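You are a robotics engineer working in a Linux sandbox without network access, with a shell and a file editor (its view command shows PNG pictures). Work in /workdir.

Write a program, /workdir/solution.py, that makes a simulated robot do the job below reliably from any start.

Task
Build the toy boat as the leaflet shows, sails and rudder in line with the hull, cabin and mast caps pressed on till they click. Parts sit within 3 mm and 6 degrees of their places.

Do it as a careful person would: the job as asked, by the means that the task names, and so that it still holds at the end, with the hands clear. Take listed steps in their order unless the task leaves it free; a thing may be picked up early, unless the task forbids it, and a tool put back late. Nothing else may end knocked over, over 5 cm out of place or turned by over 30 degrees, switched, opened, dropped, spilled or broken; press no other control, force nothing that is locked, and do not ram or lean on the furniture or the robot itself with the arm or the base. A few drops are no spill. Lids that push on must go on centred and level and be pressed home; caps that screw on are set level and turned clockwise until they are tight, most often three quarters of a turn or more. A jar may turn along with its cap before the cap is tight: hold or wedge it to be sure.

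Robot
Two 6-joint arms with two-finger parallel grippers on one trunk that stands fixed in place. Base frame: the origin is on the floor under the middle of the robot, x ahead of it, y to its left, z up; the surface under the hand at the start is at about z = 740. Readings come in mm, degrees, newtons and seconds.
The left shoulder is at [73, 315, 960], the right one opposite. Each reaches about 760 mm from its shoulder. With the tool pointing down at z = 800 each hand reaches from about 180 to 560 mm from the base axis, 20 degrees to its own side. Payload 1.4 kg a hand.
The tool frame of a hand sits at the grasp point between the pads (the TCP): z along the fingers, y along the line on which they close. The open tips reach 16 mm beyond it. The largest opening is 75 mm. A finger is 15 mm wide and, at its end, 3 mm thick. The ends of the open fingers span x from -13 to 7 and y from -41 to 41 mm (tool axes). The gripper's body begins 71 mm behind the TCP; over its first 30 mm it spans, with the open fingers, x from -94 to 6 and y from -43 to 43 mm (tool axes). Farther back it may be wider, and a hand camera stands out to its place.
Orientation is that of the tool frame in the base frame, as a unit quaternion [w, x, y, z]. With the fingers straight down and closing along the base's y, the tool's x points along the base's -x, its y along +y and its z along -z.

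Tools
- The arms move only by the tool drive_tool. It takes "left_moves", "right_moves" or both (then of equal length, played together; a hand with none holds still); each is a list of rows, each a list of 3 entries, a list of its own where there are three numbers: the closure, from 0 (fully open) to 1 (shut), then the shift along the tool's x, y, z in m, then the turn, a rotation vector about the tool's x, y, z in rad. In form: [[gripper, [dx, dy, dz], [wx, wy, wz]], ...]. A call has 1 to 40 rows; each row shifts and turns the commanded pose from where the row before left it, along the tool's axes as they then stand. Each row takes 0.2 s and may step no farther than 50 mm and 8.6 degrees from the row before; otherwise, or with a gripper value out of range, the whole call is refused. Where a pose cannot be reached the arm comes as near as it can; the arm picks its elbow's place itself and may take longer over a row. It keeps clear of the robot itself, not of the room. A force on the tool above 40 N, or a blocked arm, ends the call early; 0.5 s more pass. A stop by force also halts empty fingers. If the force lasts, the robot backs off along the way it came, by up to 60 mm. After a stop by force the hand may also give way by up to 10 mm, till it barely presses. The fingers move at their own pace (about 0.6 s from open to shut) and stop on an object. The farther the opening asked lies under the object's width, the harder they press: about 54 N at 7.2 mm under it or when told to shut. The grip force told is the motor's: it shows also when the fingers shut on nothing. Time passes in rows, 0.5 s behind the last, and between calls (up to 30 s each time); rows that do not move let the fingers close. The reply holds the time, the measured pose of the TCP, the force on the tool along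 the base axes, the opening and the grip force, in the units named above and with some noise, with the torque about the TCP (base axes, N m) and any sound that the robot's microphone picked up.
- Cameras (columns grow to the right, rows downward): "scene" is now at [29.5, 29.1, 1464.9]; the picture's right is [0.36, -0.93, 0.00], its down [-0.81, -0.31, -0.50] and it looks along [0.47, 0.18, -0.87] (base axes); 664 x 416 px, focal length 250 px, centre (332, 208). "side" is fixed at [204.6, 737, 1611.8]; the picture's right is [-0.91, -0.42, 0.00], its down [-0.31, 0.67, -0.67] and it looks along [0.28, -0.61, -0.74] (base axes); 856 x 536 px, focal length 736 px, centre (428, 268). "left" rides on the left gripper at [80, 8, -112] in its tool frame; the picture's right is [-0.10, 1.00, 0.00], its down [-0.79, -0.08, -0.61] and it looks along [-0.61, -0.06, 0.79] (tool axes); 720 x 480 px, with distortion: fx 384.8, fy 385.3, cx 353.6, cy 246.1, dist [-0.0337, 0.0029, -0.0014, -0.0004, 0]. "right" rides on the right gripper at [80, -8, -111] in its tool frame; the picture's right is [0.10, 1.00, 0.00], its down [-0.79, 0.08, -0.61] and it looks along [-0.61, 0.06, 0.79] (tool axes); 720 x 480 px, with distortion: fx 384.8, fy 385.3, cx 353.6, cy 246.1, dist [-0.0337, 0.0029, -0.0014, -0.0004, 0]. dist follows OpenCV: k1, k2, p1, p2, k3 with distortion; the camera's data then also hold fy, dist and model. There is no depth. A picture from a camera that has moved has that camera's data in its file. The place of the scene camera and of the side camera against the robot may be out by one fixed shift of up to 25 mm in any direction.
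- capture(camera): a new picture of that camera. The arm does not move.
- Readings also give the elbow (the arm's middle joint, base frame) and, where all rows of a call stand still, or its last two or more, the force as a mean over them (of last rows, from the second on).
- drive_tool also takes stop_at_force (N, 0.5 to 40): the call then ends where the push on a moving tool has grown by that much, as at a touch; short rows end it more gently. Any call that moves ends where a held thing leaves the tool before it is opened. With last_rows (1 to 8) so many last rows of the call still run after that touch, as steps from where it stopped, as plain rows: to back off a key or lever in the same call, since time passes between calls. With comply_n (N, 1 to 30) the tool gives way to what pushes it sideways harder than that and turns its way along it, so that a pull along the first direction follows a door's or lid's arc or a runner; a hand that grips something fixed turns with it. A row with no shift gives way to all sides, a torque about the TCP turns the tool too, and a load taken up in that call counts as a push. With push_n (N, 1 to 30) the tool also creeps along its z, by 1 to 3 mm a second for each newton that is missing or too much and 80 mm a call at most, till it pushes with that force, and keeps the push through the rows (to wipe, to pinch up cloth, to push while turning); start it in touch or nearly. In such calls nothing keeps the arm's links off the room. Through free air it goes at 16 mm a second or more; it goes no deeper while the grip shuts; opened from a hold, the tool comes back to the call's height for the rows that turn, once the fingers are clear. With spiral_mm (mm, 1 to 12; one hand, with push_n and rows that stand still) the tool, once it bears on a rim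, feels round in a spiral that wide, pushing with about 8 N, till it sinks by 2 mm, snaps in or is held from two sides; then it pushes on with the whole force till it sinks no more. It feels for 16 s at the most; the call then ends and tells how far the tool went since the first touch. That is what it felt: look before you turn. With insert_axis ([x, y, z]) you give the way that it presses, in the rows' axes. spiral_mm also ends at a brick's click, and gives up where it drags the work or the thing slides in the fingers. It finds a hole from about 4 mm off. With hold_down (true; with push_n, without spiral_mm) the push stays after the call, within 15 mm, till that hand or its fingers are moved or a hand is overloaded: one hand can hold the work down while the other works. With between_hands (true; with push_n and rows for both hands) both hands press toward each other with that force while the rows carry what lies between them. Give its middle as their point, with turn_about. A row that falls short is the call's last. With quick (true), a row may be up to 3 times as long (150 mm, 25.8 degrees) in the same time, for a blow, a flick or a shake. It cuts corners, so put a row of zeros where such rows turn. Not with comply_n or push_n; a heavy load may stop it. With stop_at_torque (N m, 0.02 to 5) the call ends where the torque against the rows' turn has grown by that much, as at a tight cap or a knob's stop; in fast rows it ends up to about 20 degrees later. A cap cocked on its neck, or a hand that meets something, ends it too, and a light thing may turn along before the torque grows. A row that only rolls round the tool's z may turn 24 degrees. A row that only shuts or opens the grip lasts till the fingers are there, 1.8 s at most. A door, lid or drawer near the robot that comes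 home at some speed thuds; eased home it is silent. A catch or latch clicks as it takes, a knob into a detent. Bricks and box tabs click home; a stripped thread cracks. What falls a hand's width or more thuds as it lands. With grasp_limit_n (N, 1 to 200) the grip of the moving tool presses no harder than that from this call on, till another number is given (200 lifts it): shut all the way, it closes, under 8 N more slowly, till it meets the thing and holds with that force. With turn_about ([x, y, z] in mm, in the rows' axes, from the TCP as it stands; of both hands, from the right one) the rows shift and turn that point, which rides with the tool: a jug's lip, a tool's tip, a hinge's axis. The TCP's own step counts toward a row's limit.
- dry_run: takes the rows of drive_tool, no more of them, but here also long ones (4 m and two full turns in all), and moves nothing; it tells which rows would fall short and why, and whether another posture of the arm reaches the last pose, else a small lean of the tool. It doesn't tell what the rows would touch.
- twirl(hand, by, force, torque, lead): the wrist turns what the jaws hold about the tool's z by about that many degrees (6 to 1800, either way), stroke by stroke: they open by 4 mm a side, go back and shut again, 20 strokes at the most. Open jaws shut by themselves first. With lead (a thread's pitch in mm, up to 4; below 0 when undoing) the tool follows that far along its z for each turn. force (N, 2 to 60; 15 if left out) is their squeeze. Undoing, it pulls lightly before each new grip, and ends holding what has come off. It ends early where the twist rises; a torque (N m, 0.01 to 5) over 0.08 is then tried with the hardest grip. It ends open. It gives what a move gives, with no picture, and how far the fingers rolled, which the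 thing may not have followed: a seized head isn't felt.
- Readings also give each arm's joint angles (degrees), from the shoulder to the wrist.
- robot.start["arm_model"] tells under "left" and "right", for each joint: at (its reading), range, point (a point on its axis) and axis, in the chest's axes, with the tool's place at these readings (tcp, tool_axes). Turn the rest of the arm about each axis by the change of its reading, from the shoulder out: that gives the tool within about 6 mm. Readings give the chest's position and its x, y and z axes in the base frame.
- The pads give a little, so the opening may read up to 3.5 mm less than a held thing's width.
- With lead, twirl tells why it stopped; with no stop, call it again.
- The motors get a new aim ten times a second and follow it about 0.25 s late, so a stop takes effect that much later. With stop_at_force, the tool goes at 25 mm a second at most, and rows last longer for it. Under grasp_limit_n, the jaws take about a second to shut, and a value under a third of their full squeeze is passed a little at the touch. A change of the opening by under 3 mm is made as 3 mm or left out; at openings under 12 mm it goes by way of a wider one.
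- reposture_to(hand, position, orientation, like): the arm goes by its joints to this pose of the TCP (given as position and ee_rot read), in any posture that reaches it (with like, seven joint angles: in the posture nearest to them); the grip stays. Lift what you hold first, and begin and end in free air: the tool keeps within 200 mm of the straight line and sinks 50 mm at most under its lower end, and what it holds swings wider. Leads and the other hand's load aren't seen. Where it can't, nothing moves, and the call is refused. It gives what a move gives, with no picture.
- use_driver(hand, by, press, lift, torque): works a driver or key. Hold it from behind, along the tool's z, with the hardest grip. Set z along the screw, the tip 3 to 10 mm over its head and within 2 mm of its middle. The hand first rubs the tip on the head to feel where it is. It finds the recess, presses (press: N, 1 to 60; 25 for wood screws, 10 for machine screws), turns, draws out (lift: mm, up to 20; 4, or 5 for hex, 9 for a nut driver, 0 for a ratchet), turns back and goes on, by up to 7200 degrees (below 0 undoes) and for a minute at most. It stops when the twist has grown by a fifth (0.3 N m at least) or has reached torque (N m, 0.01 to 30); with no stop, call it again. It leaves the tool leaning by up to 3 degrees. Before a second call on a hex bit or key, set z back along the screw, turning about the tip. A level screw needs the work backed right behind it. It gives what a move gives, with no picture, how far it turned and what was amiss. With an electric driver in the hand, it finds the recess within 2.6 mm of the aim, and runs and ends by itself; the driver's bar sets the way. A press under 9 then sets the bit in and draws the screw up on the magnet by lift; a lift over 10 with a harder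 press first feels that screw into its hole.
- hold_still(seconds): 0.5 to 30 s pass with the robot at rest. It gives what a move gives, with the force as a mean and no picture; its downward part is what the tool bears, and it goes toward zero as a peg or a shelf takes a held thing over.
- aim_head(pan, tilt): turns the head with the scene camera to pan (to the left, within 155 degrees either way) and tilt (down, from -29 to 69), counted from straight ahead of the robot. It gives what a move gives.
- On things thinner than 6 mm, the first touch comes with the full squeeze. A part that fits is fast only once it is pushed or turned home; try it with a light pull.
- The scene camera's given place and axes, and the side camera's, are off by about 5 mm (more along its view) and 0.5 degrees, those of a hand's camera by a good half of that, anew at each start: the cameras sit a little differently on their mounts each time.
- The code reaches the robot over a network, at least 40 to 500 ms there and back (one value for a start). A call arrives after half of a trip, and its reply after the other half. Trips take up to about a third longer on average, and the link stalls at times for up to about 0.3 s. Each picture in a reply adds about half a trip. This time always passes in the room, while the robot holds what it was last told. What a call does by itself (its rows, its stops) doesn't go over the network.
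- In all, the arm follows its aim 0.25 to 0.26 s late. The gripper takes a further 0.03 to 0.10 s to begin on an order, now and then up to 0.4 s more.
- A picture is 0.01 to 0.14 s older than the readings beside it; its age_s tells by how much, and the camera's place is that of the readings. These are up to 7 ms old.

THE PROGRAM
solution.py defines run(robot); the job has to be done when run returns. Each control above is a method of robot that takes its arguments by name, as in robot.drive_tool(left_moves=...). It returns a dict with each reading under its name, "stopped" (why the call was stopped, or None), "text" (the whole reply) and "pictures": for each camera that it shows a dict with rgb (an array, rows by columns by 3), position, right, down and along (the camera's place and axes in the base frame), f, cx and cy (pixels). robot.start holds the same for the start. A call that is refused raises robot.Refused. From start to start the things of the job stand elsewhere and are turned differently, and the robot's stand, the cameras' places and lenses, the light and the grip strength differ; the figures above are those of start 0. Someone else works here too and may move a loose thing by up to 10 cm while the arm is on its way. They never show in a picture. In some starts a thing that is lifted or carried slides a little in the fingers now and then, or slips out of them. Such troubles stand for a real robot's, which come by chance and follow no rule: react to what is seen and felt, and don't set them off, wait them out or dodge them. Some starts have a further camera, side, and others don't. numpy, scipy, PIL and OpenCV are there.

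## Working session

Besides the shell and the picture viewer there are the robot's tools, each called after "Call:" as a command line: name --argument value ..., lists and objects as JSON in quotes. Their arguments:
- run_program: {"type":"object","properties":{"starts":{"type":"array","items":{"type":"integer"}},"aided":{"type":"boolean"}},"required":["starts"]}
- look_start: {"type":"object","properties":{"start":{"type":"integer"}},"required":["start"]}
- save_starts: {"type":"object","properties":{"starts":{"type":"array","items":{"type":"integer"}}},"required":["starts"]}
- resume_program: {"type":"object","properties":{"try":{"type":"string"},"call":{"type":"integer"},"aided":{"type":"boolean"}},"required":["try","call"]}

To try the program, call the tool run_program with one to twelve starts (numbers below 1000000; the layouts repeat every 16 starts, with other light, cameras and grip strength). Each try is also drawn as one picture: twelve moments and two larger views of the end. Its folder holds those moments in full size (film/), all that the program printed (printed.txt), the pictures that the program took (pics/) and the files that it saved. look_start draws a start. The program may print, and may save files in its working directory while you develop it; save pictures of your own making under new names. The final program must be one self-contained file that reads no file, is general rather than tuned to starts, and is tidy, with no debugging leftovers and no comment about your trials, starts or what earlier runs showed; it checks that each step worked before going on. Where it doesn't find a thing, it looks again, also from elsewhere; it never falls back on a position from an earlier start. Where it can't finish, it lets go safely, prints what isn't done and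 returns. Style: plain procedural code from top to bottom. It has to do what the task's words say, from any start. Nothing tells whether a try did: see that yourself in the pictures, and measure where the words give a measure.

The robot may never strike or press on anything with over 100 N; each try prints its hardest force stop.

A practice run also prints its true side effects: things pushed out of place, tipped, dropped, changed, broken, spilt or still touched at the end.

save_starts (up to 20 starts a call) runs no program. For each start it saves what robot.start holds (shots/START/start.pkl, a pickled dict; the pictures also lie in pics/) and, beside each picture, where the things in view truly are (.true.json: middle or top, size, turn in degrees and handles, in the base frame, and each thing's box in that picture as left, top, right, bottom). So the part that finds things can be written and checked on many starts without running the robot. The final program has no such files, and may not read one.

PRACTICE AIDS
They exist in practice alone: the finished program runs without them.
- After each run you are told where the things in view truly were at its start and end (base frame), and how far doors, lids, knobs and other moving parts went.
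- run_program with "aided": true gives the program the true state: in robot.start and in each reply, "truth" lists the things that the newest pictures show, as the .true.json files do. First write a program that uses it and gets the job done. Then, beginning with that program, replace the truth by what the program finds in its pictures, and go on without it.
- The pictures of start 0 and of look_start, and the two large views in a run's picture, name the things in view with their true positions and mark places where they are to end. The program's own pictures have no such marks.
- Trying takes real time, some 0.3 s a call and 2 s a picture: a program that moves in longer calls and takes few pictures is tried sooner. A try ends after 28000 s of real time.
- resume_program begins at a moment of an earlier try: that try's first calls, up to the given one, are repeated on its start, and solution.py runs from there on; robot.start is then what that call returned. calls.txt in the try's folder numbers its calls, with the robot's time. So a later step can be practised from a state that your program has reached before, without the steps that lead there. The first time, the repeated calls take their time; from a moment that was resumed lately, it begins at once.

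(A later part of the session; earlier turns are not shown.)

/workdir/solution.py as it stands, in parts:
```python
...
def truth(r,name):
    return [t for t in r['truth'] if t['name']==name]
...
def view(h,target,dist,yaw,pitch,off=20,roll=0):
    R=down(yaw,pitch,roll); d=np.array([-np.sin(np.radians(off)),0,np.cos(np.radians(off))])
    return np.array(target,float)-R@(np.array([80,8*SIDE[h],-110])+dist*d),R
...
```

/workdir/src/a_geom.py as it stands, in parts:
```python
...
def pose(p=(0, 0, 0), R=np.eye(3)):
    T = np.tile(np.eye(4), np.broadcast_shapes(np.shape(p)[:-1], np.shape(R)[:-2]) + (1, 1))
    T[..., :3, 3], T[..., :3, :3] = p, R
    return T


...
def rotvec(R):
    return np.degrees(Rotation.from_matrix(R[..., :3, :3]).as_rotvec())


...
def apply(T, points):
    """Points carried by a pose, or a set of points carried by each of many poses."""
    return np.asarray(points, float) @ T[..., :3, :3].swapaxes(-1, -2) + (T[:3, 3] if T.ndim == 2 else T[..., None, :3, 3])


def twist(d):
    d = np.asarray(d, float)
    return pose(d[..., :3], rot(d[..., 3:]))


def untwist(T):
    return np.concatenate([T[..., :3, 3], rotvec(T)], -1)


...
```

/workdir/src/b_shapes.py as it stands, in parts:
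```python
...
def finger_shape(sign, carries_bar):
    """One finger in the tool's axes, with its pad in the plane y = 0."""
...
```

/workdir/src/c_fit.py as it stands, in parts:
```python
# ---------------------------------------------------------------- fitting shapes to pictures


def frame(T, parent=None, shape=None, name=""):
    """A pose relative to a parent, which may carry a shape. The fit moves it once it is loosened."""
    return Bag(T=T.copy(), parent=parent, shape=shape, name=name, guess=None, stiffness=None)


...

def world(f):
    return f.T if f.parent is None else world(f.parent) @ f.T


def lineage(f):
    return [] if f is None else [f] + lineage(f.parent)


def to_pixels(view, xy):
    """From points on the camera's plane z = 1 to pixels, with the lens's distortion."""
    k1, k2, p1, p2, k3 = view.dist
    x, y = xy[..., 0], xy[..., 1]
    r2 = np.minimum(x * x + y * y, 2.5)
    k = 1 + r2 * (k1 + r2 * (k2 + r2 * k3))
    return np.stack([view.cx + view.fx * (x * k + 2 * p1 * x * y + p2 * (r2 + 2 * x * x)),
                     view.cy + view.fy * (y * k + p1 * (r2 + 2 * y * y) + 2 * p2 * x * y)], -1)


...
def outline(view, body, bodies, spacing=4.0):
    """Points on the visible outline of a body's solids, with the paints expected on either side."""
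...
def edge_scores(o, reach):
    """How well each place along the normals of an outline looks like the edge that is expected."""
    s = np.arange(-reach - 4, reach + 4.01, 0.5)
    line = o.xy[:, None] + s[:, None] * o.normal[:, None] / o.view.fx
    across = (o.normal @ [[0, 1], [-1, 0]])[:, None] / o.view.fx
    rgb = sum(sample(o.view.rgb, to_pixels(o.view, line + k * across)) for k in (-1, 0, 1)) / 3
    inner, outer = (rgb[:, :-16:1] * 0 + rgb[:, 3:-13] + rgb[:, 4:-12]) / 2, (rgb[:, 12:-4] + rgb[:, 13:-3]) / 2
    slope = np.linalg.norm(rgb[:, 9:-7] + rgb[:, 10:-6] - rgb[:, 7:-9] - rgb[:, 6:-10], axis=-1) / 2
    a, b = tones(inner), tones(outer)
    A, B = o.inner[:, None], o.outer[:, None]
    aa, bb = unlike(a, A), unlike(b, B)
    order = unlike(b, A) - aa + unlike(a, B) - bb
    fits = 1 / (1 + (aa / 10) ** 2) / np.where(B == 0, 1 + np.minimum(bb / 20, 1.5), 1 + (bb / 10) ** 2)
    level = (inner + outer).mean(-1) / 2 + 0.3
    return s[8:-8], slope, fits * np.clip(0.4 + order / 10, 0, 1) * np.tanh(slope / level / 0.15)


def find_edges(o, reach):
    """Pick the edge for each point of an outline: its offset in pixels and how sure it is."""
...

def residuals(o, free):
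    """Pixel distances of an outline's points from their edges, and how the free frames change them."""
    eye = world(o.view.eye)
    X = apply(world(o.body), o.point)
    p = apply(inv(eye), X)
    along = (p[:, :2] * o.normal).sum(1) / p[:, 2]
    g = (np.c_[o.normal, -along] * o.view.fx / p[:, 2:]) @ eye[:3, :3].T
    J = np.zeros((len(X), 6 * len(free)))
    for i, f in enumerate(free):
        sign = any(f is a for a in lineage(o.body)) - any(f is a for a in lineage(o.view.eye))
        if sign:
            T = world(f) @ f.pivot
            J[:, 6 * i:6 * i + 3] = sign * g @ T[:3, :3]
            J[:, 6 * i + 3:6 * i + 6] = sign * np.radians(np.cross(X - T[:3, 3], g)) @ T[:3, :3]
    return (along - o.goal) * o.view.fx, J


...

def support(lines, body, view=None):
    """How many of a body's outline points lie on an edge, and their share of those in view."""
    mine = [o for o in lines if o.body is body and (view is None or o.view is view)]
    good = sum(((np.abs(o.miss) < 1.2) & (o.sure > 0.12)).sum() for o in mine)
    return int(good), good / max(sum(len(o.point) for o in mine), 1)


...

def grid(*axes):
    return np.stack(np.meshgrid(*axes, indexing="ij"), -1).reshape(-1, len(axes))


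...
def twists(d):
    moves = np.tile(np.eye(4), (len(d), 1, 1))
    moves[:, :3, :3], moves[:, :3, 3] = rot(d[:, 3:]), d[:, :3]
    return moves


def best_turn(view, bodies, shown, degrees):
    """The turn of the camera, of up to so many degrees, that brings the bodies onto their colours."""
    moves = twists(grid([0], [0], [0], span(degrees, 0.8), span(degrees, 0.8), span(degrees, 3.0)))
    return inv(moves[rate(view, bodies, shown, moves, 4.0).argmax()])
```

```bash
cd /workdir && python - <<'E'
s=open('src/c_fit.py').read()
a=s.index('def frame('); b=s.index('def world(')
s=s[:a].replace('fitting shapes to pictures','frames, and how well they are known')+'''BELIEF = Bag(frames=[], cover=np.zeros((0, 0)))


def frame(T, parent=None, shape=None, name=""):
    """A pose relative to a parent, which may carry a shape. Pictures correct it once it is loosened."""
    return Bag(T=T.copy(), parent=parent, shape=shape, name=name, slots=None, pivot=np.eye(4))


def stir(f, mm, degrees):
    """A frame may have moved by about so much, along and about its own axes."""
    BELIEF.cover[f.slots, f.slots] += np.r_[np.broadcast_to(mm, 3), np.broadcast_to(degrees, 3)] ** 2.0


def fade(f, share):
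    BELIEF.cover[f.slots] *= share
    BELIEF.cover[:, f.slots] *= share


def loosen(f, mm, degrees, pivot=(0, 0, 0)):
    """Forget what was known of a frame, but that it is within about so much of where it is now."""
    if f.slots is None:
        f.slots = len(BELIEF.cover) + np.arange(6)
        BELIEF.frames.append(f)
        BELIEF.cover = np.pad(BELIEF.cover, (0, 6))
    f.pivot = pose(pivot)
    fade(f, 0)
    stir(f, mm, degrees)
    return f


def remember():
    return [f.T for f in BELIEF.frames], BELIEF.cover.copy()


def recall(memory):
    for f, T in zip(BELIEF.frames, memory[0]):
        f.T = T
    n = len(memory[1])
    BELIEF.cover[:n], BELIEF.cover[:, :n] = 0, 0
    BELIEF.cover[:n, :n] = memory[1]


'''+s[b:]
a=s.index('def to_pixels(')
s=s[:a]+'''def influence(f, other):
    """How the errors of all frames shift and turn a frame against another one, in the frame's own axes."""
    G, back = np.zeros((6, len(BELIEF.cover))), inv(world(f))
    for sign, chain in ((1, lineage(f)), (-1, lineage(other))):
        for link in chain:
            if link.slots is not None:
                T = back @ world(link) @ link.pivot
                G[:3, link.slots[:3]] += sign * T[:3, :3]
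                G[3:, link.slots[3:]] += sign * T[:3, :3]
                G[:3, link.slots[3:]] += sign * np.radians(np.cross(T[:3, 3], T[:3, :3].T)).T
    return G


def doubt(f, other=None):
    """The spread of a frame's place (mm) and turn (degrees) against another one, along its own axes."""
    G = influence(f, other)
    return np.sqrt(np.maximum(np.diag(G @ BELIEF.cover @ G.T), 0))


# ---------------------------------------------------------------- fitting shapes to pictures


'''+s[a:]
s=s.replace('(rgb[:, :-16:1] * 0 + rgb[:, 3:-13]','(rgb[:, 3:-13]')
a=s.index('def residuals('); b=s.index('def support(')
s=s[:a]+'''def residuals(o):
    """Pixel distances of an outline's points from their edges, and how a move of the body changes them."""
    T = inv(world(o.view.eye)) @ world(o.body)
    p = apply(T, o.point)
    along = (p[:, :2] * o.normal).sum(1) / p[:, 2]
    g = (np.c_[o.normal, -along] * o.view.fx / p[:, 2:]) @ T[:3, :3]
    return (along - o.goal) * o.view.fx, np.c_[g, np.radians(np.cross(o.point, g))]


def fit(jobs, reaches=(10, 6, 3, 2)):
    """Correct the frames till the outlines of the bodies lie on the edges in the pictures.

    Each job is (view, bodies to fit, all bodies that may show). Returns the outlines.
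    """
    before, P = [f.T for f in BELIEF.frames], BELIEF.cover
    error, seen = np.zeros(len(P)), []
    for reach in reaches:
        lines = [outline(view, body, shown, 3.0 if reach < 5 else 5.0) for view, fitted, shown in jobs for body in fitted]
        seen = [o for o in lines if len(o.point)]
        if not seen:
            return seen
        for o in seen:
            find_edges(o, reach)
        G = np.vstack([influence(o.body, o.view.eye) for o in seen])
        for scale in np.array([0.6, 0.35, 0.2, 0.15]) * reach + 0.3:
            H, b = np.zeros((len(G), len(G))), np.zeros(len(G))
            for i, o in enumerate(seen):
                o.miss, J = residuals(o)
                w = o.weight * o.sure / (1 + (o.miss / scale) ** 2) ** 2 / (scale + 0.4) ** 2
                own, k = J.T @ (J * w[:, None]), slice(6 * i, 6 * i + 6)
                damp = np.linalg.inv(np.eye(6) + own * MODEL_ERROR ** 2)
                H[k, k], b[k] = damp @ own, damp @ J.T @ (o.miss * w)
            gain = P @ G.T @ np.linalg.inv(np.eye(len(G)) + H @ G @ P @ G.T)
            error = gain @ (H @ G @ error - b)
            for f, T, move in zip(BELIEF.frames, before, twist(error.reshape(-1, 6))):
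                f.T = T @ f.pivot @ move @ inv(f.pivot)
    P = P - gain @ H @ G @ P
    BELIEF.cover = (P + P.T) / 2
    return seen


'''+s[b:]
s=s.replace('def to_pixels(','MODEL_ERROR = np.array([0.12, 0.12, 0.15, 0.12, 0.12, 0.12])\n\n\ndef to_pixels(',1).replace('pictures\n\n\nMODEL','pictures\n\nMODEL')
a=s.index('def grid('); b=s.index('def best_turn(')
s=s[:a]+s[b:].replace('twists(','twist(')
s=s.replace('known\n\n\nBELIEF','known\n\nBELIEF')
open('src/c_fit.py','w').write(s)
E
cat > src/d_arm.py <<'E'
# ---------------------------------------------------------------- the arms

LOW, HIGH = np.array([-145, -80, 30, -82, 12, -114.0]), np.array([160, 110, 168, 82, 168, 114.0])
LINKS = np.array([(0, 0, 0), (20, 0, 0), (0, 0, 264), (245, 0, 60), (0, 0, -74), (0, 0, 0)], float)
ZERO = np.array([0, 0, 90, 90, 90, 0.0])
DOWN = np.diag([-1.0, 1.0, -1.0])
FLANGE = pose((-44, 0, -166.3), DOWN) @ pose()
FLANGE[:3, 3] = DOWN @ (44, 0, 166.3)
WIDE = 75.0


def make_arm(robot, name, side):
    """An arm as a chain of frames, with one for each error that lies between its readings and the truth."""
    arm = Bag(name=name, side=side, closure=0.0, held=None, joints=[], slacks=[], seen_at=None,
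              axes=np.array([(0, 0, -side), (0, 1, 0), (0, 1, 0), (0, 1, 0), (side, 0, 0), (0, 0, side)], float),
              stand=pose(np.round(robot.start["chest position"], -1) + (60, side * 300, 0)))
    arm.base = link = loosen(frame(arm.stand), 8, 0.7)
    for axis, spread in zip(arm.axes, (1, 1.5, 1.5, 3, 3, 3)):
        arm.joints.append(frame(pose(), link))
        link = loosen(frame(pose(), arm.joints[-1]), 0, np.abs(axis) * spread)
        arm.slacks.append(link)
    arm.tool = loosen(frame(FLANGE, link), 0.8, 0.15)
    arm.fingers = [frame(pose(), arm.tool, finger_shape(sign, sign == side), "finger") for sign in (1, -1)]
    arm.hand = arm.fingers + [frame(pose(), arm.tool, PALM, "palm")]
    take_readings(arm, robot.start)
    arm.mount = inv(arm.reading) @ camera_pose(robot.start["pictures"][name])
    arm.eye = loosen(frame(arm.mount, arm.tool), 2.5, 0.2)
    return arm


def camera_pose(picture):
    axes = np.stack([picture["right"], picture["down"], picture["along"]], 1)
    return pose(picture["position"], Rotation.from_matrix(axes).as_matrix())


def take_readings(arm, reply):
    w, x, y, z = reply[arm.name + "_ee_rot"]
    set_reading(arm, pose(reply[arm.name + "_position"], Rotation.from_quat([x, y, z, w]).as_matrix()))
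    arm.opening, arm.force = reply[arm.name + "_opening"], np.array(reply[arm.name + "_contact_force"])
    for finger, sign in zip(arm.fingers, (1, -1)):
        finger.T = pose((0, sign * arm.opening / 2, 0))


def set_reading(arm, T):
    arm.reading, arm.q = T, solve(arm, inv(arm.stand) @ T)
    for joint, step in zip(arm.joints, steps(arm, arm.q)):
        joint.T = step


def steps(arm, q):
    return pose(LINKS, rot((q - ZERO)[..., None] * arm.axes))


def chain(arm, q, true=True):
    """The poses of the six joints and of the tool at these joint readings: truly, or as they would be read."""
    T, poses, step = arm.base.T if true else arm.stand, [], steps(arm, q)
    for i, slack in enumerate(arm.slacks):
        T = T @ step[..., i, :, :] @ (slack.T if true else pose())
        poses.append(T)
    return np.stack(poses + [T @ (arm.tool.T if true else FLANGE)], -3)


def solve(arm, T):
    """Joint angles for tool poses against the arm's stand; beyond its reach the elbow comes out straight."""
    mirror = np.diag([1.0, -arm.side, 1.0, 1.0])
    T = mirror @ T @ inv(FLANGE) @ mirror
    first = np.arctan2(T[..., 1, 3], T[..., 0, 3])
    R = rot(np.degrees(first)[..., None] * -UP) @ T[..., :3, :3]
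    lean = np.arctan2(R[..., 0, 2], R[..., 2, 2])
    x, z = np.hypot(T[..., 0, 3], T[..., 1, 3]) + 74 * np.sin(lean) - 20, T[..., 2, 3] + 74 * np.cos(lean)
    upper, fore = 264, np.hypot(245, 60)
    bend = np.arccos(np.clip((x * x + z * z - upper ** 2 - fore ** 2) / (2 * upper * fore), -1, 1))
    second = np.arctan2(x, z) - np.arctan2(fore * np.sin(bend), upper + fore * np.cos(bend))
    third = bend + np.arctan2(60, 245)
    return np.degrees(np.stack([first, second, third, lean + np.pi - second - third,
                                np.arccos(np.clip(-R[..., 1, 2], -1, 1)), -np.arctan2(R[..., 1, 0], R[..., 1, 1])], -1))


def joints_for(arm, T):
    """The joint readings at which the tool truly has these poses."""
    slack = np.array([rotvec(f.T) @ axis for f, axis in zip(arm.slacks, arm.axes)])
    return solve(arm, inv(arm.base.T) @ T @ inv(arm.tool.T) @ FLANGE) - slack


def leeway(q):
    """By how many degrees the tightest joint stays inside its range."""
    return np.minimum(q - LOW, HIGH - q).min(-1)


def aimed(p, heading, pitch=0.0):
    """A tool pose: the fingers point down, leaning by pitch toward the heading, and close across it."""
    R = rot(np.multiply.outer(heading, UP)) @ rot(np.multiply.outer(pitch, (0, -1.0, 0))) @ DOWN
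    return pose(p, R)


def rows_through(arm, poses):
    """Rows that take the tool from the first of these poses through the others."""
    moves = untwist(inv(poses[:-1]) @ poses[1:])
    return [[arm.closure, (d[:3] / 1000).tolist(), np.radians(d[3:]).tolist()] for d in moves]


def still(arm, count):
    return [[arm.closure, [0, 0, 0], [0, 0, 0]]] * count


def drive(cell, moves, **options):
    """Play rows on one or both arms and take in the readings."""
    count = max(len(rows) for rows in moves.values())
    for first in range(0, count, 40):
        reply = cell.robot.drive_tool(**{arm.name + "_moves": (rows + still(arm, count - len(rows)))[first:first + 40]
                                         for arm, rows in moves.items()}, **options)
        for arm in cell.arms:
            take_readings(arm, reply)
        if reply["stopped"]:
            break
    return reply
E
sed -i 's/^FLANGE = pose((-44, 0, -166.3), DOWN) @ pose()$/FLANGE = pose(DOWN @ (44, 0, 166.3), DOWN)/; /^FLANGE\[:3, 3\]/d' src/d_arm.py
cat > build.sh <<'E'
#!/bin/bash
# build.sh [extra files]: solution.py from the sources, with dev files behind
cd /workdir; : > solution.py
for f in src/[a-h]_*.py "$@"; do cat $f >> solution.py; printf '\n\n' >> solution.py; done
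python - <<'P'
s=open('/workdir/solution.py').read().rstrip()+'\n'; open('/workdir/solution.py','w').write(s); compile(s,'solution.py','exec')
P
E
chmod +x build.sh
cat > src/x_probe1.py <<'E'
import pickle
np.set_printoptions(precision=2,suppress=True,linewidth=170)
def run(robot):
    cell=Bag(robot=robot,arms=[make_arm(robot,'left',1),make_arm(robot,'right',-1)])
    L,R=cell.arms; rng=np.random.default_rng(0); out=open('log.txt','w')
    def P(*a): print(*a,file=out,flush=True)
    def rd(arm,q): return chain(arm,q,False)[...,-1,:,:]
    def go(arm,T,n=None,**k):
        q=joints_for(arm,T); d=untwist(inv(arm.reading)@T)
        n=n or int(max(np.linalg.norm(d[:3])/25,np.linalg.norm(d[3:])/5,np.abs(q-arm.q).max()/5))+1
        return rows_through(arm,rd(arm,arm.q+np.linspace(0,1,n+1)[:,None]*(q-arm.q)))
    def err(arm,T): return np.r_[arm.reading[:3,3]-T[:3,3],rotvec(arm.reading@inv(T))]
    amp=np.array([.35,.45,-.7,.8,.9,1.0]); res={}
    for it in range(4):
      for name,seq in dict(plain=[0],back=[1,1,.5,0],dith=[1.5,-1.2,.9,-.6,.4,-.2,0],dith2=[1.2,1.2,-.8,-.8,.45,.45,-.2,-.2,0],dith3=[2,-1.8,1.6,-1.4,1.2,-1,.8,-.6,.4,-.2,0]).items():
        G={a:aimed((rng.uniform(330,450),a.side*rng.uniform(200,400),rng.uniform(960,1000) if a is L else rng.uniform(850,950)),-a.side*rng.uniform(0,50),rng.uniform(10,35)) for a in cell.arms}
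        drive(cell,{a:go(a,G[a]) for a in cell.arms})
        for k in range(5):
            mv={}
            for a in cell.arms:
                q=joints_for(a,G[a]); mv[a]=rows_through(a,rd(a,np.vstack([a.q]+[q+s*amp*np.array([1,-1,1,1,1,1]) for s in seq])))+still(a,1)
            r=drive(cell,mv)
            for a in cell.arms: P(name,k,a.name,err(a,G[a]),a.q-joints_for(a,G[a])); res.setdefault((name,k),[]).append(err(a,G[a]))
    for k,v in res.items(): print(k,np.sqrt((np.array(v)**2).mean(0)))
    # contact on the table
    a=R; a.closure=1.0; T=aimed((400,-330,790),0,20)
    drive(cell,{a:go(a,T)}); drive(cell,{a:go(a,T)+still(a,2)})
    def vert(d,n): return rows_through(a,pose(np.linspace(0,1,n+1)[:,None]*np.array(d))@a.reading)
    def show(t,r,full=False): P(t,r['time_s'],a.reading[:3,3],rotvec(a.reading@inv(T)),a.force,r.get('right_mean force'),r['stopped'],'\n'+'\n'.join(l for l in r['text'].split('\n') if not l.startswith(('left','chest','head','time','right_'))) if full else '')
    r=drive(cell,{a:vert((0,0,-60),12)},stop_at_force=8); show('stop8',r,True)
    r=drive(cell,{a:still(a,3)}); show('still',r)
    for i in range(7): r=drive(cell,{a:vert((0,0,-2),1)+still(a,2)}); show('press',r)
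    for i in range(9): r=drive(cell,{a:vert((0,0,2),1)+still(a,2)}); show('unpress',r)
    drive(cell,{a:vert((0,0,10),2)})
    r=drive(cell,{a:vert((0,0,-30),10)},stop_at_force=3); show('stop3',r,True)
    r=drive(cell,{a:vert((0,0,8),2)+still(a,2)}); show('up',r)
    ax=(a.reading[:3,:3].T@-UP).tolist()
    r=drive(cell,{a:still(a,10)},push_n=8,insert_axis=ax); show('push8',r,True)
    r=drive(cell,{a:still(a,3)}); show('still',r)
    r=drive(cell,{a:still(a,10)},push_n=20,insert_axis=ax); show('push20',r,True)
    r=drive(cell,{a:still(a,3)}); show('still',r)
    r=drive(cell,{a:vert((0,0,8),2)+still(a,2)}); show('up',r)
    r=drive(cell,{a:still(a,10)},push_n=10,spiral_mm=4,insert_axis=ax); show('spiral',r,True)
    r=drive(cell,{a:still(a,3)}); show('still',r)
    r=drive(cell,{a:vert((0,0,30),2)+still(a,2)}); show('up',r)
E
./build.sh src/x_probe1.py && python - <<'E'
import pickle,sys
sys.path.insert(0,'/workdir/src')
exec(open('/workdir/solution.py').read())
d=pickle.load(open('/workdir/shots/3/start.pkl','rb')); r=Bag(start=d)
for n,s in(('left',1),('right',-1)):
    a=make_arm(r,n,s); print(a.q,d[n+'_joint angles'],untwist(inv(world(a.tool))@a.reading),joints_for(a,np.stack([a.reading]*2))[0],doubt(a.tool),untwist(inv(chain(a,a.q)[-1])@a.reading))
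    T=aimed((400,s*100,900),-s*40,30); q=joints_for(a,T); print(q,untwist(inv(chain(a,q)[-1])@T))
E
```

```text
[ 8.04  3.2  90.81 85.9  90.24  7.69] [8.0, 3.2, 0.0, 90.8, 85.9, 90.2, 7.7] [0. 0. 0. 0. 0. 0.] [ 8.04  3.2  90.81 85.9  90.24  7.69] [15.88 13.19 11.86  3.1   3.73  3.24] [0. 0. 0. 0. 0. 0.]
[ 29.24  12.47 111.56  26.41  84.65  -9.34] [ 0. -0. -0.  0.  0.  0.]
[-14.3    6.28 100.28  73.67  90.53 -14.07] [-14.3, 6.3, 0.0, 100.3, 73.7, 90.5, -14.1] [ 0.  0. -0. -0.  0. -0.] [-14.3    6.28 100.28  73.67  90.53 -14.07] [16.17 13.45 12.18  3.13  3.71  3.24] [ 0.  0. -0. -0.  0. -0.]
[ 29.24  12.47 111.56  26.41  84.65  -9.34] [ 0.  0. -0. -0.  0. -0.]
```

Call:
run_program --starts '[0,8]'

```text
start 0: the program ran to its end; ended at 339 s after 151 calls; force stops 0; side effects: none; picture: runs/006_start0/film.png
truly, at the start (base frame, mm): boat hull middle [385.0, 117.0, 773.0], turned 167.0 degrees; ballast weight middle [454.0, -85.0, 756.0], turned 90.0 degrees; life ring middle [613.0, 61.0, 747.0], turned 44.0 degrees; rudder middle [566.0, 375.0, 769.0], turned 119.0 degrees; mast middle [422.0, 430.0, 827.0], turned -61.0 degrees; white sail middle [476.0, 434.0, 831.0], turned -61.0 degrees; mast middle [451.0, 377.0, 827.0], turned -61.0 degrees; red sail middle [520.0, 458.0, 831.0], turned -61.0 degrees; boat cabin middle [354.0, -118.0, 751.0], turned 179.0 degrees; mast cap middle [583.0, 170.0, 750.0], turned -165.0 degrees; mast cap middle [636.0, 3.0, 750.0], turned -10.0 degrees; rigging block middle [485.0, 413.0, 777.0], turned -61.0 degrees
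truly, at the end (base frame, mm): boat hull middle [385.0, 117.0, 773.0], turned 167.0 degrees; ballast weight middle [454.0, -85.0, 756.0], turned 90.0 degrees; life ring middle [613.0, 61.0, 747.0], turned 44.0 degrees; rudder middle [566.0, 375.0, 769.0], turned 119.0 degrees; mast middle [422.0, 430.0, 827.0], turned -61.0 degrees; white sail middle [476.0, 434.0, 831.0], turned -61.0 degrees; mast middle [451.0, 377.0, 827.0], turned -61.0 degrees; red sail middle [520.0, 458.0, 831.0], turned -61.0 degrees; boat cabin middle [354.0, -118.0, 751.0], turned 179.0 degrees; mast cap middle [583.0, 170.0, 750.0], turned -165.0 degrees; mast cap middle [636.0, 3.0, 750.0], turned -10.0 degrees; rigging block middle [485.0, 413.0, 777.0], turned -61.0 degrees
('plain', 0) [0.63 0.42 0.63 0.12 0.16 0.12]
('plain', 1) [0.6  0.35 0.34 0.12 0.22 0.1 ]
('plain', 2) [1.01 0.55 0.59 0.08 0.21 0.17]
('plain', 3) [0.86 0.55 1.   0.1  0.16 0.21]
('plain', 4) [0.9  0.62 0.68 0.1  0.23 0.17]
('back', 0) [1.03 0.67 1.01 0.17 0.28 0.42]
('back', 1) [0.57 0.61 0.54 0.18 0.13 0.18]
('back', 2) [0.52 0.36 0.71 0.13 0.1  0.12]
('back', 3) [0.66 0.38 0.54 0.2  0.09 0.15]
('back', 4) [0.77 0.59 0.79 0.09 0.14 0.14]
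('dith', 0) [0.84 0.78 0.61 0.34 0.25 0.35]
('dith', 1) [0.6  0.79 0.53 0.11 0.15 0.12]
('dith', 2) [0.57 0.58 0.7  0.16 0.1  0.15]
('dith', 3) [0.59 0.54 0.61 0.14 0.13 0.13]
('dith', 4) [0.31 0.59 0.82 0.15 0.18 0.13]
('dith2', 0) [0.74 0.69 1.53 0.2  0.23 0.44]
('dith2', 1) [0.85 0.5  0.34 0.17 0.18 0.23]
('dith2', 2) [0.85 0.64 0.6  0.13 0.19 0.2 ]
('dith2', 3) [0.64 0.72 0.51 0.14 0.18 0.17]
('dith2', 4) [0.79 0.61 0.8  0.16 0.16 0.23]
('dith3', 0) [1.14 1.08 0.73 0.1  0.3  0.49]
('dith3', 1) [0.56 0.59 0.49 0.14 0.11 0.07]
('dith3', 2) [0.51 0.78 0.61 0.09 0.15 0.18]
('dith3', 3) [0.37 0.69 0.85 0.09 0.13 0.2 ]
('dith3', 4) [0.33 0.29 0.8  0.12 0.09 0.21]

start 8: the program ran to its end; ended at 349 s after 151 calls; force stops 1, the hardest at 45 N; side effects: none; picture: runs/006_start8/film.png
truly, at the start (base frame, mm): boat hull middle [609.0, 38.0, 773.0], turned 100.0 degrees; ballast weight middle [488.0, 9.0, 756.0], turned -76.0 degrees; life ring middle [465.0, 207.0, 747.0], turned -139.0 degrees; rudder middle [593.0, 338.0, 769.0], turned 130.0 degrees; mast middle [441.0, 364.0, 827.0], turned -50.0 degrees; white sail middle [494.0, 379.0, 831.0], turned -50.0 degrees; mast middle [480.0, 318.0, 827.0], turned -50.0 degrees; red sail middle [532.0, 411.0, 831.0], turned -50.0 degrees; boat cabin middle [401.0, -224.0, 751.0], turned 29.0 degrees; mast cap middle [544.0, -323.0, 750.0], turned 79.0 degrees; mast cap middle [435.0, 64.0, 750.0], turned 177.0 degrees; rigging block middle [507.0, 360.0, 777.0], turned -50.0 degrees
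truly, at the end (base frame, mm): boat hull middle [609.0, 38.0, 773.0], turned 100.0 degrees; ballast weight middle [488.0, 9.0, 756.0], turned -76.0 degrees; life ring middle [465.0, 207.0, 747.0], turned -139.0 degrees; rudder middle [593.0, 338.0, 769.0], turned 130.0 degrees; mast middle [441.0, 364.0, 827.0], turned -50.0 degrees; white sail middle [494.0, 379.0, 831.0], turned -50.0 degrees; mast middle [480.0, 318.0, 827.0], turned -50.0 degrees; red sail middle [532.0, 411.0, 831.0], turned -50.0 degrees; boat cabin middle [401.0, -224.0, 751.0], turned 29.0 degrees; mast cap middle [544.0, -323.0, 750.0], turned 79.0 degrees; mast cap middle [435.0, 64.0, 750.0], turned 177.0 degrees; rigging block middle [507.0, 360.0, 777.0], turned -50.0 degrees; leaflet middle [798.0, -291.0, 873.0], turned -91.0 degrees
('plain', 0) [0.43 0.48 0.38 0.13 0.18 0.16]
('plain', 1) [0.8  0.26 0.61 0.15 0.22 0.18]
('plain', 2) [0.94 0.4  0.52 0.16 0.16 0.13]
('plain', 3) [0.73 0.43 0.59 0.21 0.15 0.13]
('plain', 4) [0.96 0.21 0.64 0.13 0.17 0.14]
('back', 0) [1.32 0.37 1.03 0.2  0.44 0.49]
('back', 1) [0.36 0.35 0.74 0.15 0.11 0.17]
('back', 2) [0.55 0.4  0.9  0.2  0.16 0.1 ]
('back', 3) [0.32 0.52 0.78 0.16 0.18 0.13]
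('back', 4) [0.53 0.53 0.79 0.12 0.16 0.18]
('dith', 0) [0.85 0.81 0.48 0.23 0.27 0.45]
('dith', 1) [0.52 0.47 0.53 0.13 0.13 0.13]
('dith', 2) [0.33 0.61 0.64 0.11 0.22 0.16]
('dith', 3) [0.44 0.51 0.69 0.16 0.17 0.16]
('dith', 4) [0.4  0.39 0.63 0.15 0.17 0.1 ]
('dith2', 0) [1.04 1.11 0.83 0.2  0.2  0.62]
('dith2', 1) [0.25 0.65 0.53 0.15 0.15 0.13]
('dith2', 2) [0.46 0.58 0.68 0.15 0.21 0.17]
('dith2', 3) [0.54 0.48 0.76 0.22 0.24 0.21]
('dith2', 4) [0.55 0.43 0.49 0.17 0.12 0.19]
('dith3', 0) [1.33 0.7  1.08 0.19 0.3  0.48]
('dith3', 1) [0.42 0.38 0.56 0.12 0.15 0.16]
('dith3', 2) [0.49 0.41 0.52 0.11 0.18 0.22]
('dith3', 3) [0.49 0.3  0.47 0.11 0.08 0.11]
('dith3', 4) [0.43 0.39 0.6  0.11 0.16 0.16]
```

```bash
cd /workdir && sed -n '201,$p' runs/006_start0/log.txt | grep -v '^$'; echo; sed -n '201,$p' runs/006_start8/log.txt | grep -v '^$'; grep -n -i -m5 'stop' runs/006_start8/calls.txt | cut -c1-300; tail -5 runs/006_start8/calls.txt | cut -c1-250
```

```text
stop8 281.1 [ 399.  -330.9  762.5] [-0.05  0.42 -0.36] [ 0.5 -0.2  2.1] None stopped in row 8 (right hand): the force on the tool changed by as much as was asked; the commanded pose now lies on the row's line, as far along as the tool got 
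right joints allow a turn about the tool's z of: [130.0, -120.0]
stopped in row 8 (right hand): the force on the tool changed by as much as was asked; the commanded pose now lies on the row's line, as far along as the tool got
still 282.5 [ 399.  -331.4  762.7] [-0.05  0.42 -0.36] [2.1 0.5 0.9] [1.73, 0.45, 1.11] None 
press 283.9 [ 398.8 -331.1  762.2] [ 0.06  0.42 -0.34] [1.7 1.5 6.4] [1.47, 0.4, 6.83] None 
press 285.2 [ 398.5 -331.5  761.7] [ 0.06  0.42 -0.34] [ 0.7  0.4 11.1] [0.38, -0.21, 11.16] None 
press 286.6 [ 398.5 -331.   760.9] [ 0.06  0.42 -0.34] [-1.8  0.7 16.9] [-0.64, -0.02, 16.85] None 
press 287.9 [ 398.2 -331.6  760.2] [ 0.06  0.55 -0.34] [-4.5 -0.1 22.7] [-3.73, 0.83, 22.24] None 
press 289.3 [ 398.  -331.6  759.7] [ 0.06  0.42 -0.34] [-3.2  0.4 30.2] [-4.13, 0.31, 30.07] None 
press 290.7 [ 396.9 -331.6  758.1] [-0.05  0.66 -0.36] [-3.5  1.4 31.8] [-3.41, 0.31, 31.77] None 
press 292.0 [ 396.1 -331.1  756. ] [ 0.06  0.89 -0.34] [-5.9  0.3 32.2] [-4.17, 0.11, 32.26] None 
unpress 293.4 [ 397.3 -331.   758.3] [-0.05  0.66 -0.36] [-4.3  0.3 31.1] [-4.15, 0.51, 30.95] None 
unpress 294.7 [ 397.9 -330.8  759.5] [-0.05  0.42 -0.36] [-4.1  0.5 29.8] [-4.32, 0.22, 29.81] None 
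unpress 296.1 [ 398.1 -331.6  760.1] [-0.03  0.3  -0.47] [-2.9  0.4 24.2] [-3.74, 0.53, 23.79] None 
unpress 297.4 [ 398.4 -331.2  761. ] [-0.03  0.3  -0.47] [-0.9  0.  19. ] [-1.75, 0.13, 18.15] None 
unpress 298.8 [ 398.7 -331.6  761.9] [-0.03  0.08 -0.47] [ 0.7  0.3 12.2] [0.74, 0.37, 11.11] None 
unpress 300.1 [ 399.  -331.4  762.3] [ 0.08  0.08 -0.45] [-2.1 -0.4  5.7] [-1.67, 0.5, 4.97] None 
unpress 301.5 [ 399.1 -331.3  763.1] [ 0.1  -0.04 -0.56] [ 1.8 -0.9  1. ] [1.41, -0.41, 1.47] None 
unpress 302.8 [ 398.5 -331.4  764.1] [ 0.01 -0.04 -0.7 ] [ 1.7 -0.1 -1.1] [1.63, -0.28, -1.55] None 
unpress 304.2 [ 398.5 -331.   765.6] [-0.01  0.08 -0.58] [ 0.6  0.5 -2. ] [0.29, -0.22, -2.4] None 
stop3 307.0 [ 398.2 -331.4  768.5] [-0.11  0.19 -0.72] [ 0.4 -0.3 -1.4] None stopped in row 5 (right hand): the force on the tool changed by as much as was asked; the commanded pose now lies on the row's line, as far along as the tool got 
right joints allow a turn about the tool's z of: [130.0, -120.0]
stopped in row 5 (right hand): the force on the tool changed by as much as was asked; the commanded pose now lies on the row's line, as far along as the tool got
up 308.6 [ 399.5 -331.3  776.5] [-0.11  0.08 -0.72] [ 0.  -0.2 -2.7] [0.8, -0.3, -2.33] None 
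push8 311.4 [ 398.6 -331.2  761.8] [-0.11  0.19 -0.72] [-0.2  0.3  8.7] [-1.17, 0.06, 6.8] None 
right joints allow a turn about the tool's z of: [130.0, -120.0]
still 312.8 [ 398.6 -331.2  761.8] [-0.11  0.19 -0.72] [-1.1 -0.7  9.8] [-0.87, 0.07, 9.53] None 
push20 315.5 [ 398.1 -331.1  760.5] [-0.11  0.55 -0.72] [-4.6  0.7 20.5] [-4.17, 0.2, 21.18] None 
right joints allow a turn about the tool's z of: [130.0, -120.0]
still 316.9 [ 398.1 -331.1  760.5] [-0.11  0.55 -0.72] [-4.1  1.3 21.8] [-3.99, 0.42, 21.5] None 
up 318.4 [ 398.5 -331.   763. ] [-0.09  0.19 -0.83] [ 2.1 -0.2 -1.2] [3.68, 0.0, -0.91] None 
spiral 335.8 [ 398.2 -330.8  761.8] [-0.72  0.42 -1.18] [-0.4  0.3 11.8] [-1.59, -0.24, 10.48] None 
right joints allow a turn about the tool's z of: [130.0, -120.0]
the right tool went since the first touch: [0.1, 0.3, 0.0]
still 337.2 [ 398.3 -330.5  762.1] [-0.72  0.3  -1.18] [ 1.1 -1.1 10. ] [0.92, -0.36, 10.03] None 
up 338.8 [ 397.7 -330.4  788.4] [-0.31  0.08 -0.87] [ 0.4  0.2 -1.1] [0.24, 0.34, -1.96] None 

stop8 288.3 [ 399.1 -331.7  749.9] [ 0.15 -0.04 -0.21] [1.7 0.3 1.3] None stopped in row 10 (right hand): the force on the tool changed by as much as was asked; the commanded pose now lies on the row's line, as far along as the tool got 
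right joints allow a turn about the tool's z of: [130.0, -120.0]
stopped in row 10 (right hand): the force on the tool changed by as much as was asked; the commanded pose now lies on the row's line, as far along as the tool got
still 289.7 [ 399.1 -331.7  749.9] [ 0.15 -0.04 -0.21] [ 1.  -0.5  1.4] [1.67, 0.21, 1.32] None 
press 291.2 [ 398.9 -331.7  749.5] [ 0.15 -0.04 -0.21] [-1.7  0.4  7.5] [-1.2, -0.26, 6.77] None 
press 292.6 [ 398.9 -331.7  749. ] [ 0.15  0.08 -0.21] [-3.1  0.2 16.4] [-4.05, 0.52, 15.4] None 
press 294.0 [ 398.8 -331.7  748.6] [ 0.15  0.08 -0.21] [-4.9  1.6 21.3] [-5.7, 0.54, 21.08] None 
press 295.5 [ 398.6 -331.6  747.8] [ 0.15  0.3  -0.21] [-10.    1.2  30.1] [-10.16, 0.72, 30.07] None 
press 296.9 [ 397.4 -331.1  746.1] [ 0.15  0.55 -0.21] [-7.5  0.4 30.1] [-8.13, 0.63, 30.52] None 
press 298.3 [ 396.5 -331.6  745. ] [ 0.17  0.77 -0.32] [-9.8  1.3 34.1] [-9.34, 0.97, 34.01] None 
press 299.5 [ 398.7 -332.1  749. ] [ 0.04  0.3  -0.23] [-5.3 -0.3 16.6] None stopped in row 2 (right hand): the force on the tool passed its limit at 45 N (the readings are from after the stop); the commanded pose is now the measured one 
unpress 301.0 [ 399.2 -331.8  749.4] [ 0.15  0.19 -0.21] [-0.4  0.3  7.9] [-0.22, 0.04, 7.96] None 
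unpress 302.4 [ 399.4 -331.9  749.7] [ 0.15  0.19 -0.21] [ 1.5 -0.1  3.2] [0.82, -0.03, 3.57] None 
unpress 303.8 [ 397.9 -332.2  750.5] [ 0.06  0.55 -0.34] [ 1.3  0.3 -2.2] [2.02, 0.08, -1.95] None 
unpress 305.2 [ 396.6 -331.9  751.8] [ 0.17  0.77 -0.32] [ 0.7  0.4 -1.1] [0.58, 0.33, -2.18] None 
unpress 306.6 [ 396.7 -332.2  753.9] [ 0.17  0.77 -0.32] [-0.6 -0.7 -2.2] [0.34, 0.01, -2.21] None 
unpress 308.1 [ 396.9 -332.4  756.1] [ 0.06  0.66 -0.34] [ 0.1  0.8 -2. ] [-0.31, 0.57, -2.06] None 
unpress 309.5 [ 397.1 -332.1  757.6] [ 0.17  0.66 -0.32] [-0.9  0.5 -0.9] [0.16, -0.18, -2.56] None 
unpress 310.9 [ 397.3 -331.6  760.2] [ 0.15  0.66 -0.21] [ 1.2 -0.4 -1.2] [2.22, -0.3, -1.74] None 
unpress 312.4 [ 396.9 -332.4  761.7] [ 0.17  0.77 -0.32] [ 0.4 -0.4 -2.9] [-0.12, 0.01, -2.36] None 
stop3 316.4 [ 395.9 -331.7  750.2] [ 0.17  0.89 -0.32] [1.5 0.2 1.3] None stopped in row 10 (right hand): the force on the tool changed by as much as was asked; the commanded pose now lies on the row's line, as far along as the tool got 
right joints allow a turn about the tool's z of: [130.0, -120.0]
stops so far: 1, the hardest at 45 N
stopped in row 10 (right hand): the force on the tool changed by as much as was asked; the commanded pose now lies on the row's line, as far along as the tool got
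up 318.0 [ 397.4 -332.2  757.2] [ 0.06  0.66 -0.34] [ 0.9 -1.  -2.8] [1.47, -0.05, -2.06] None 
push8 320.8 [ 395.9 -332.   749.6] [ 0.17  1.11 -0.32] [-4.9  0.3 13.1] [-2.79, 0.47, 8.71] None 
right joints allow a turn about the tool's z of: [130.0, -120.0]
stops so far: 1, the hardest at 45 N
still 322.3 [ 395.9 -332.   749.6] [ 0.17  1.11 -0.32] [-4.2  0.5 13.6] [-4.94, 0.32, 12.82] None 
push20 325.1 [ 395.6 -332.1  749.2] [ 0.17  1.11 -0.32] [-4.5  0.5 20.4] [-5.79, 0.66, 21.25] None 
right joints allow a turn about the tool's z of: [130.0, -120.0]
stops so far: 1, the hardest at 45 N
still 326.5 [ 395.6 -332.1  749.2] [ 0.17  1.11 -0.32] [-5.4  0.6 19.2] [-5.04, 0.54, 19.91] None 
up 328.2 [ 396.3 -331.8  751.8] [ 0.17  0.89 -0.32] [ 0.8 -0.2 -1.6] [1.2, 0.17, -1.51] None 
spiral 345.8 [ 396.8 -331.1  749.8] [ 0.46  1.47 -0.62] [-4.1 -0.7 11.6] [-3.1, 0.04, 10.27] None 
right joints allow a turn about the tool's z of: [130.0, -120.0]
the right tool went since the first touch: [0.3, -0.1, 0.0]
stops so far: 1, the hardest at 45 N
still 347.2 [ 396.8 -330.9  749.8] [ 0.35  1.47 -0.64] [-4.6 -0.9 10.1] [-4.72, -0.75, 10.39] None 
up 348.9 [ 399.5 -331.6  776.6] [ 0.21  0.77 -0.54] [-0.5 -0.9 -2.1] [0.13, 0.03, -1.74] None 
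147 326.5 s drive_tool
148 328.2 s drive_tool
149 345.8 s drive_tool
150 347.2 s drive_tool
151 348.9 s drive_tool
```

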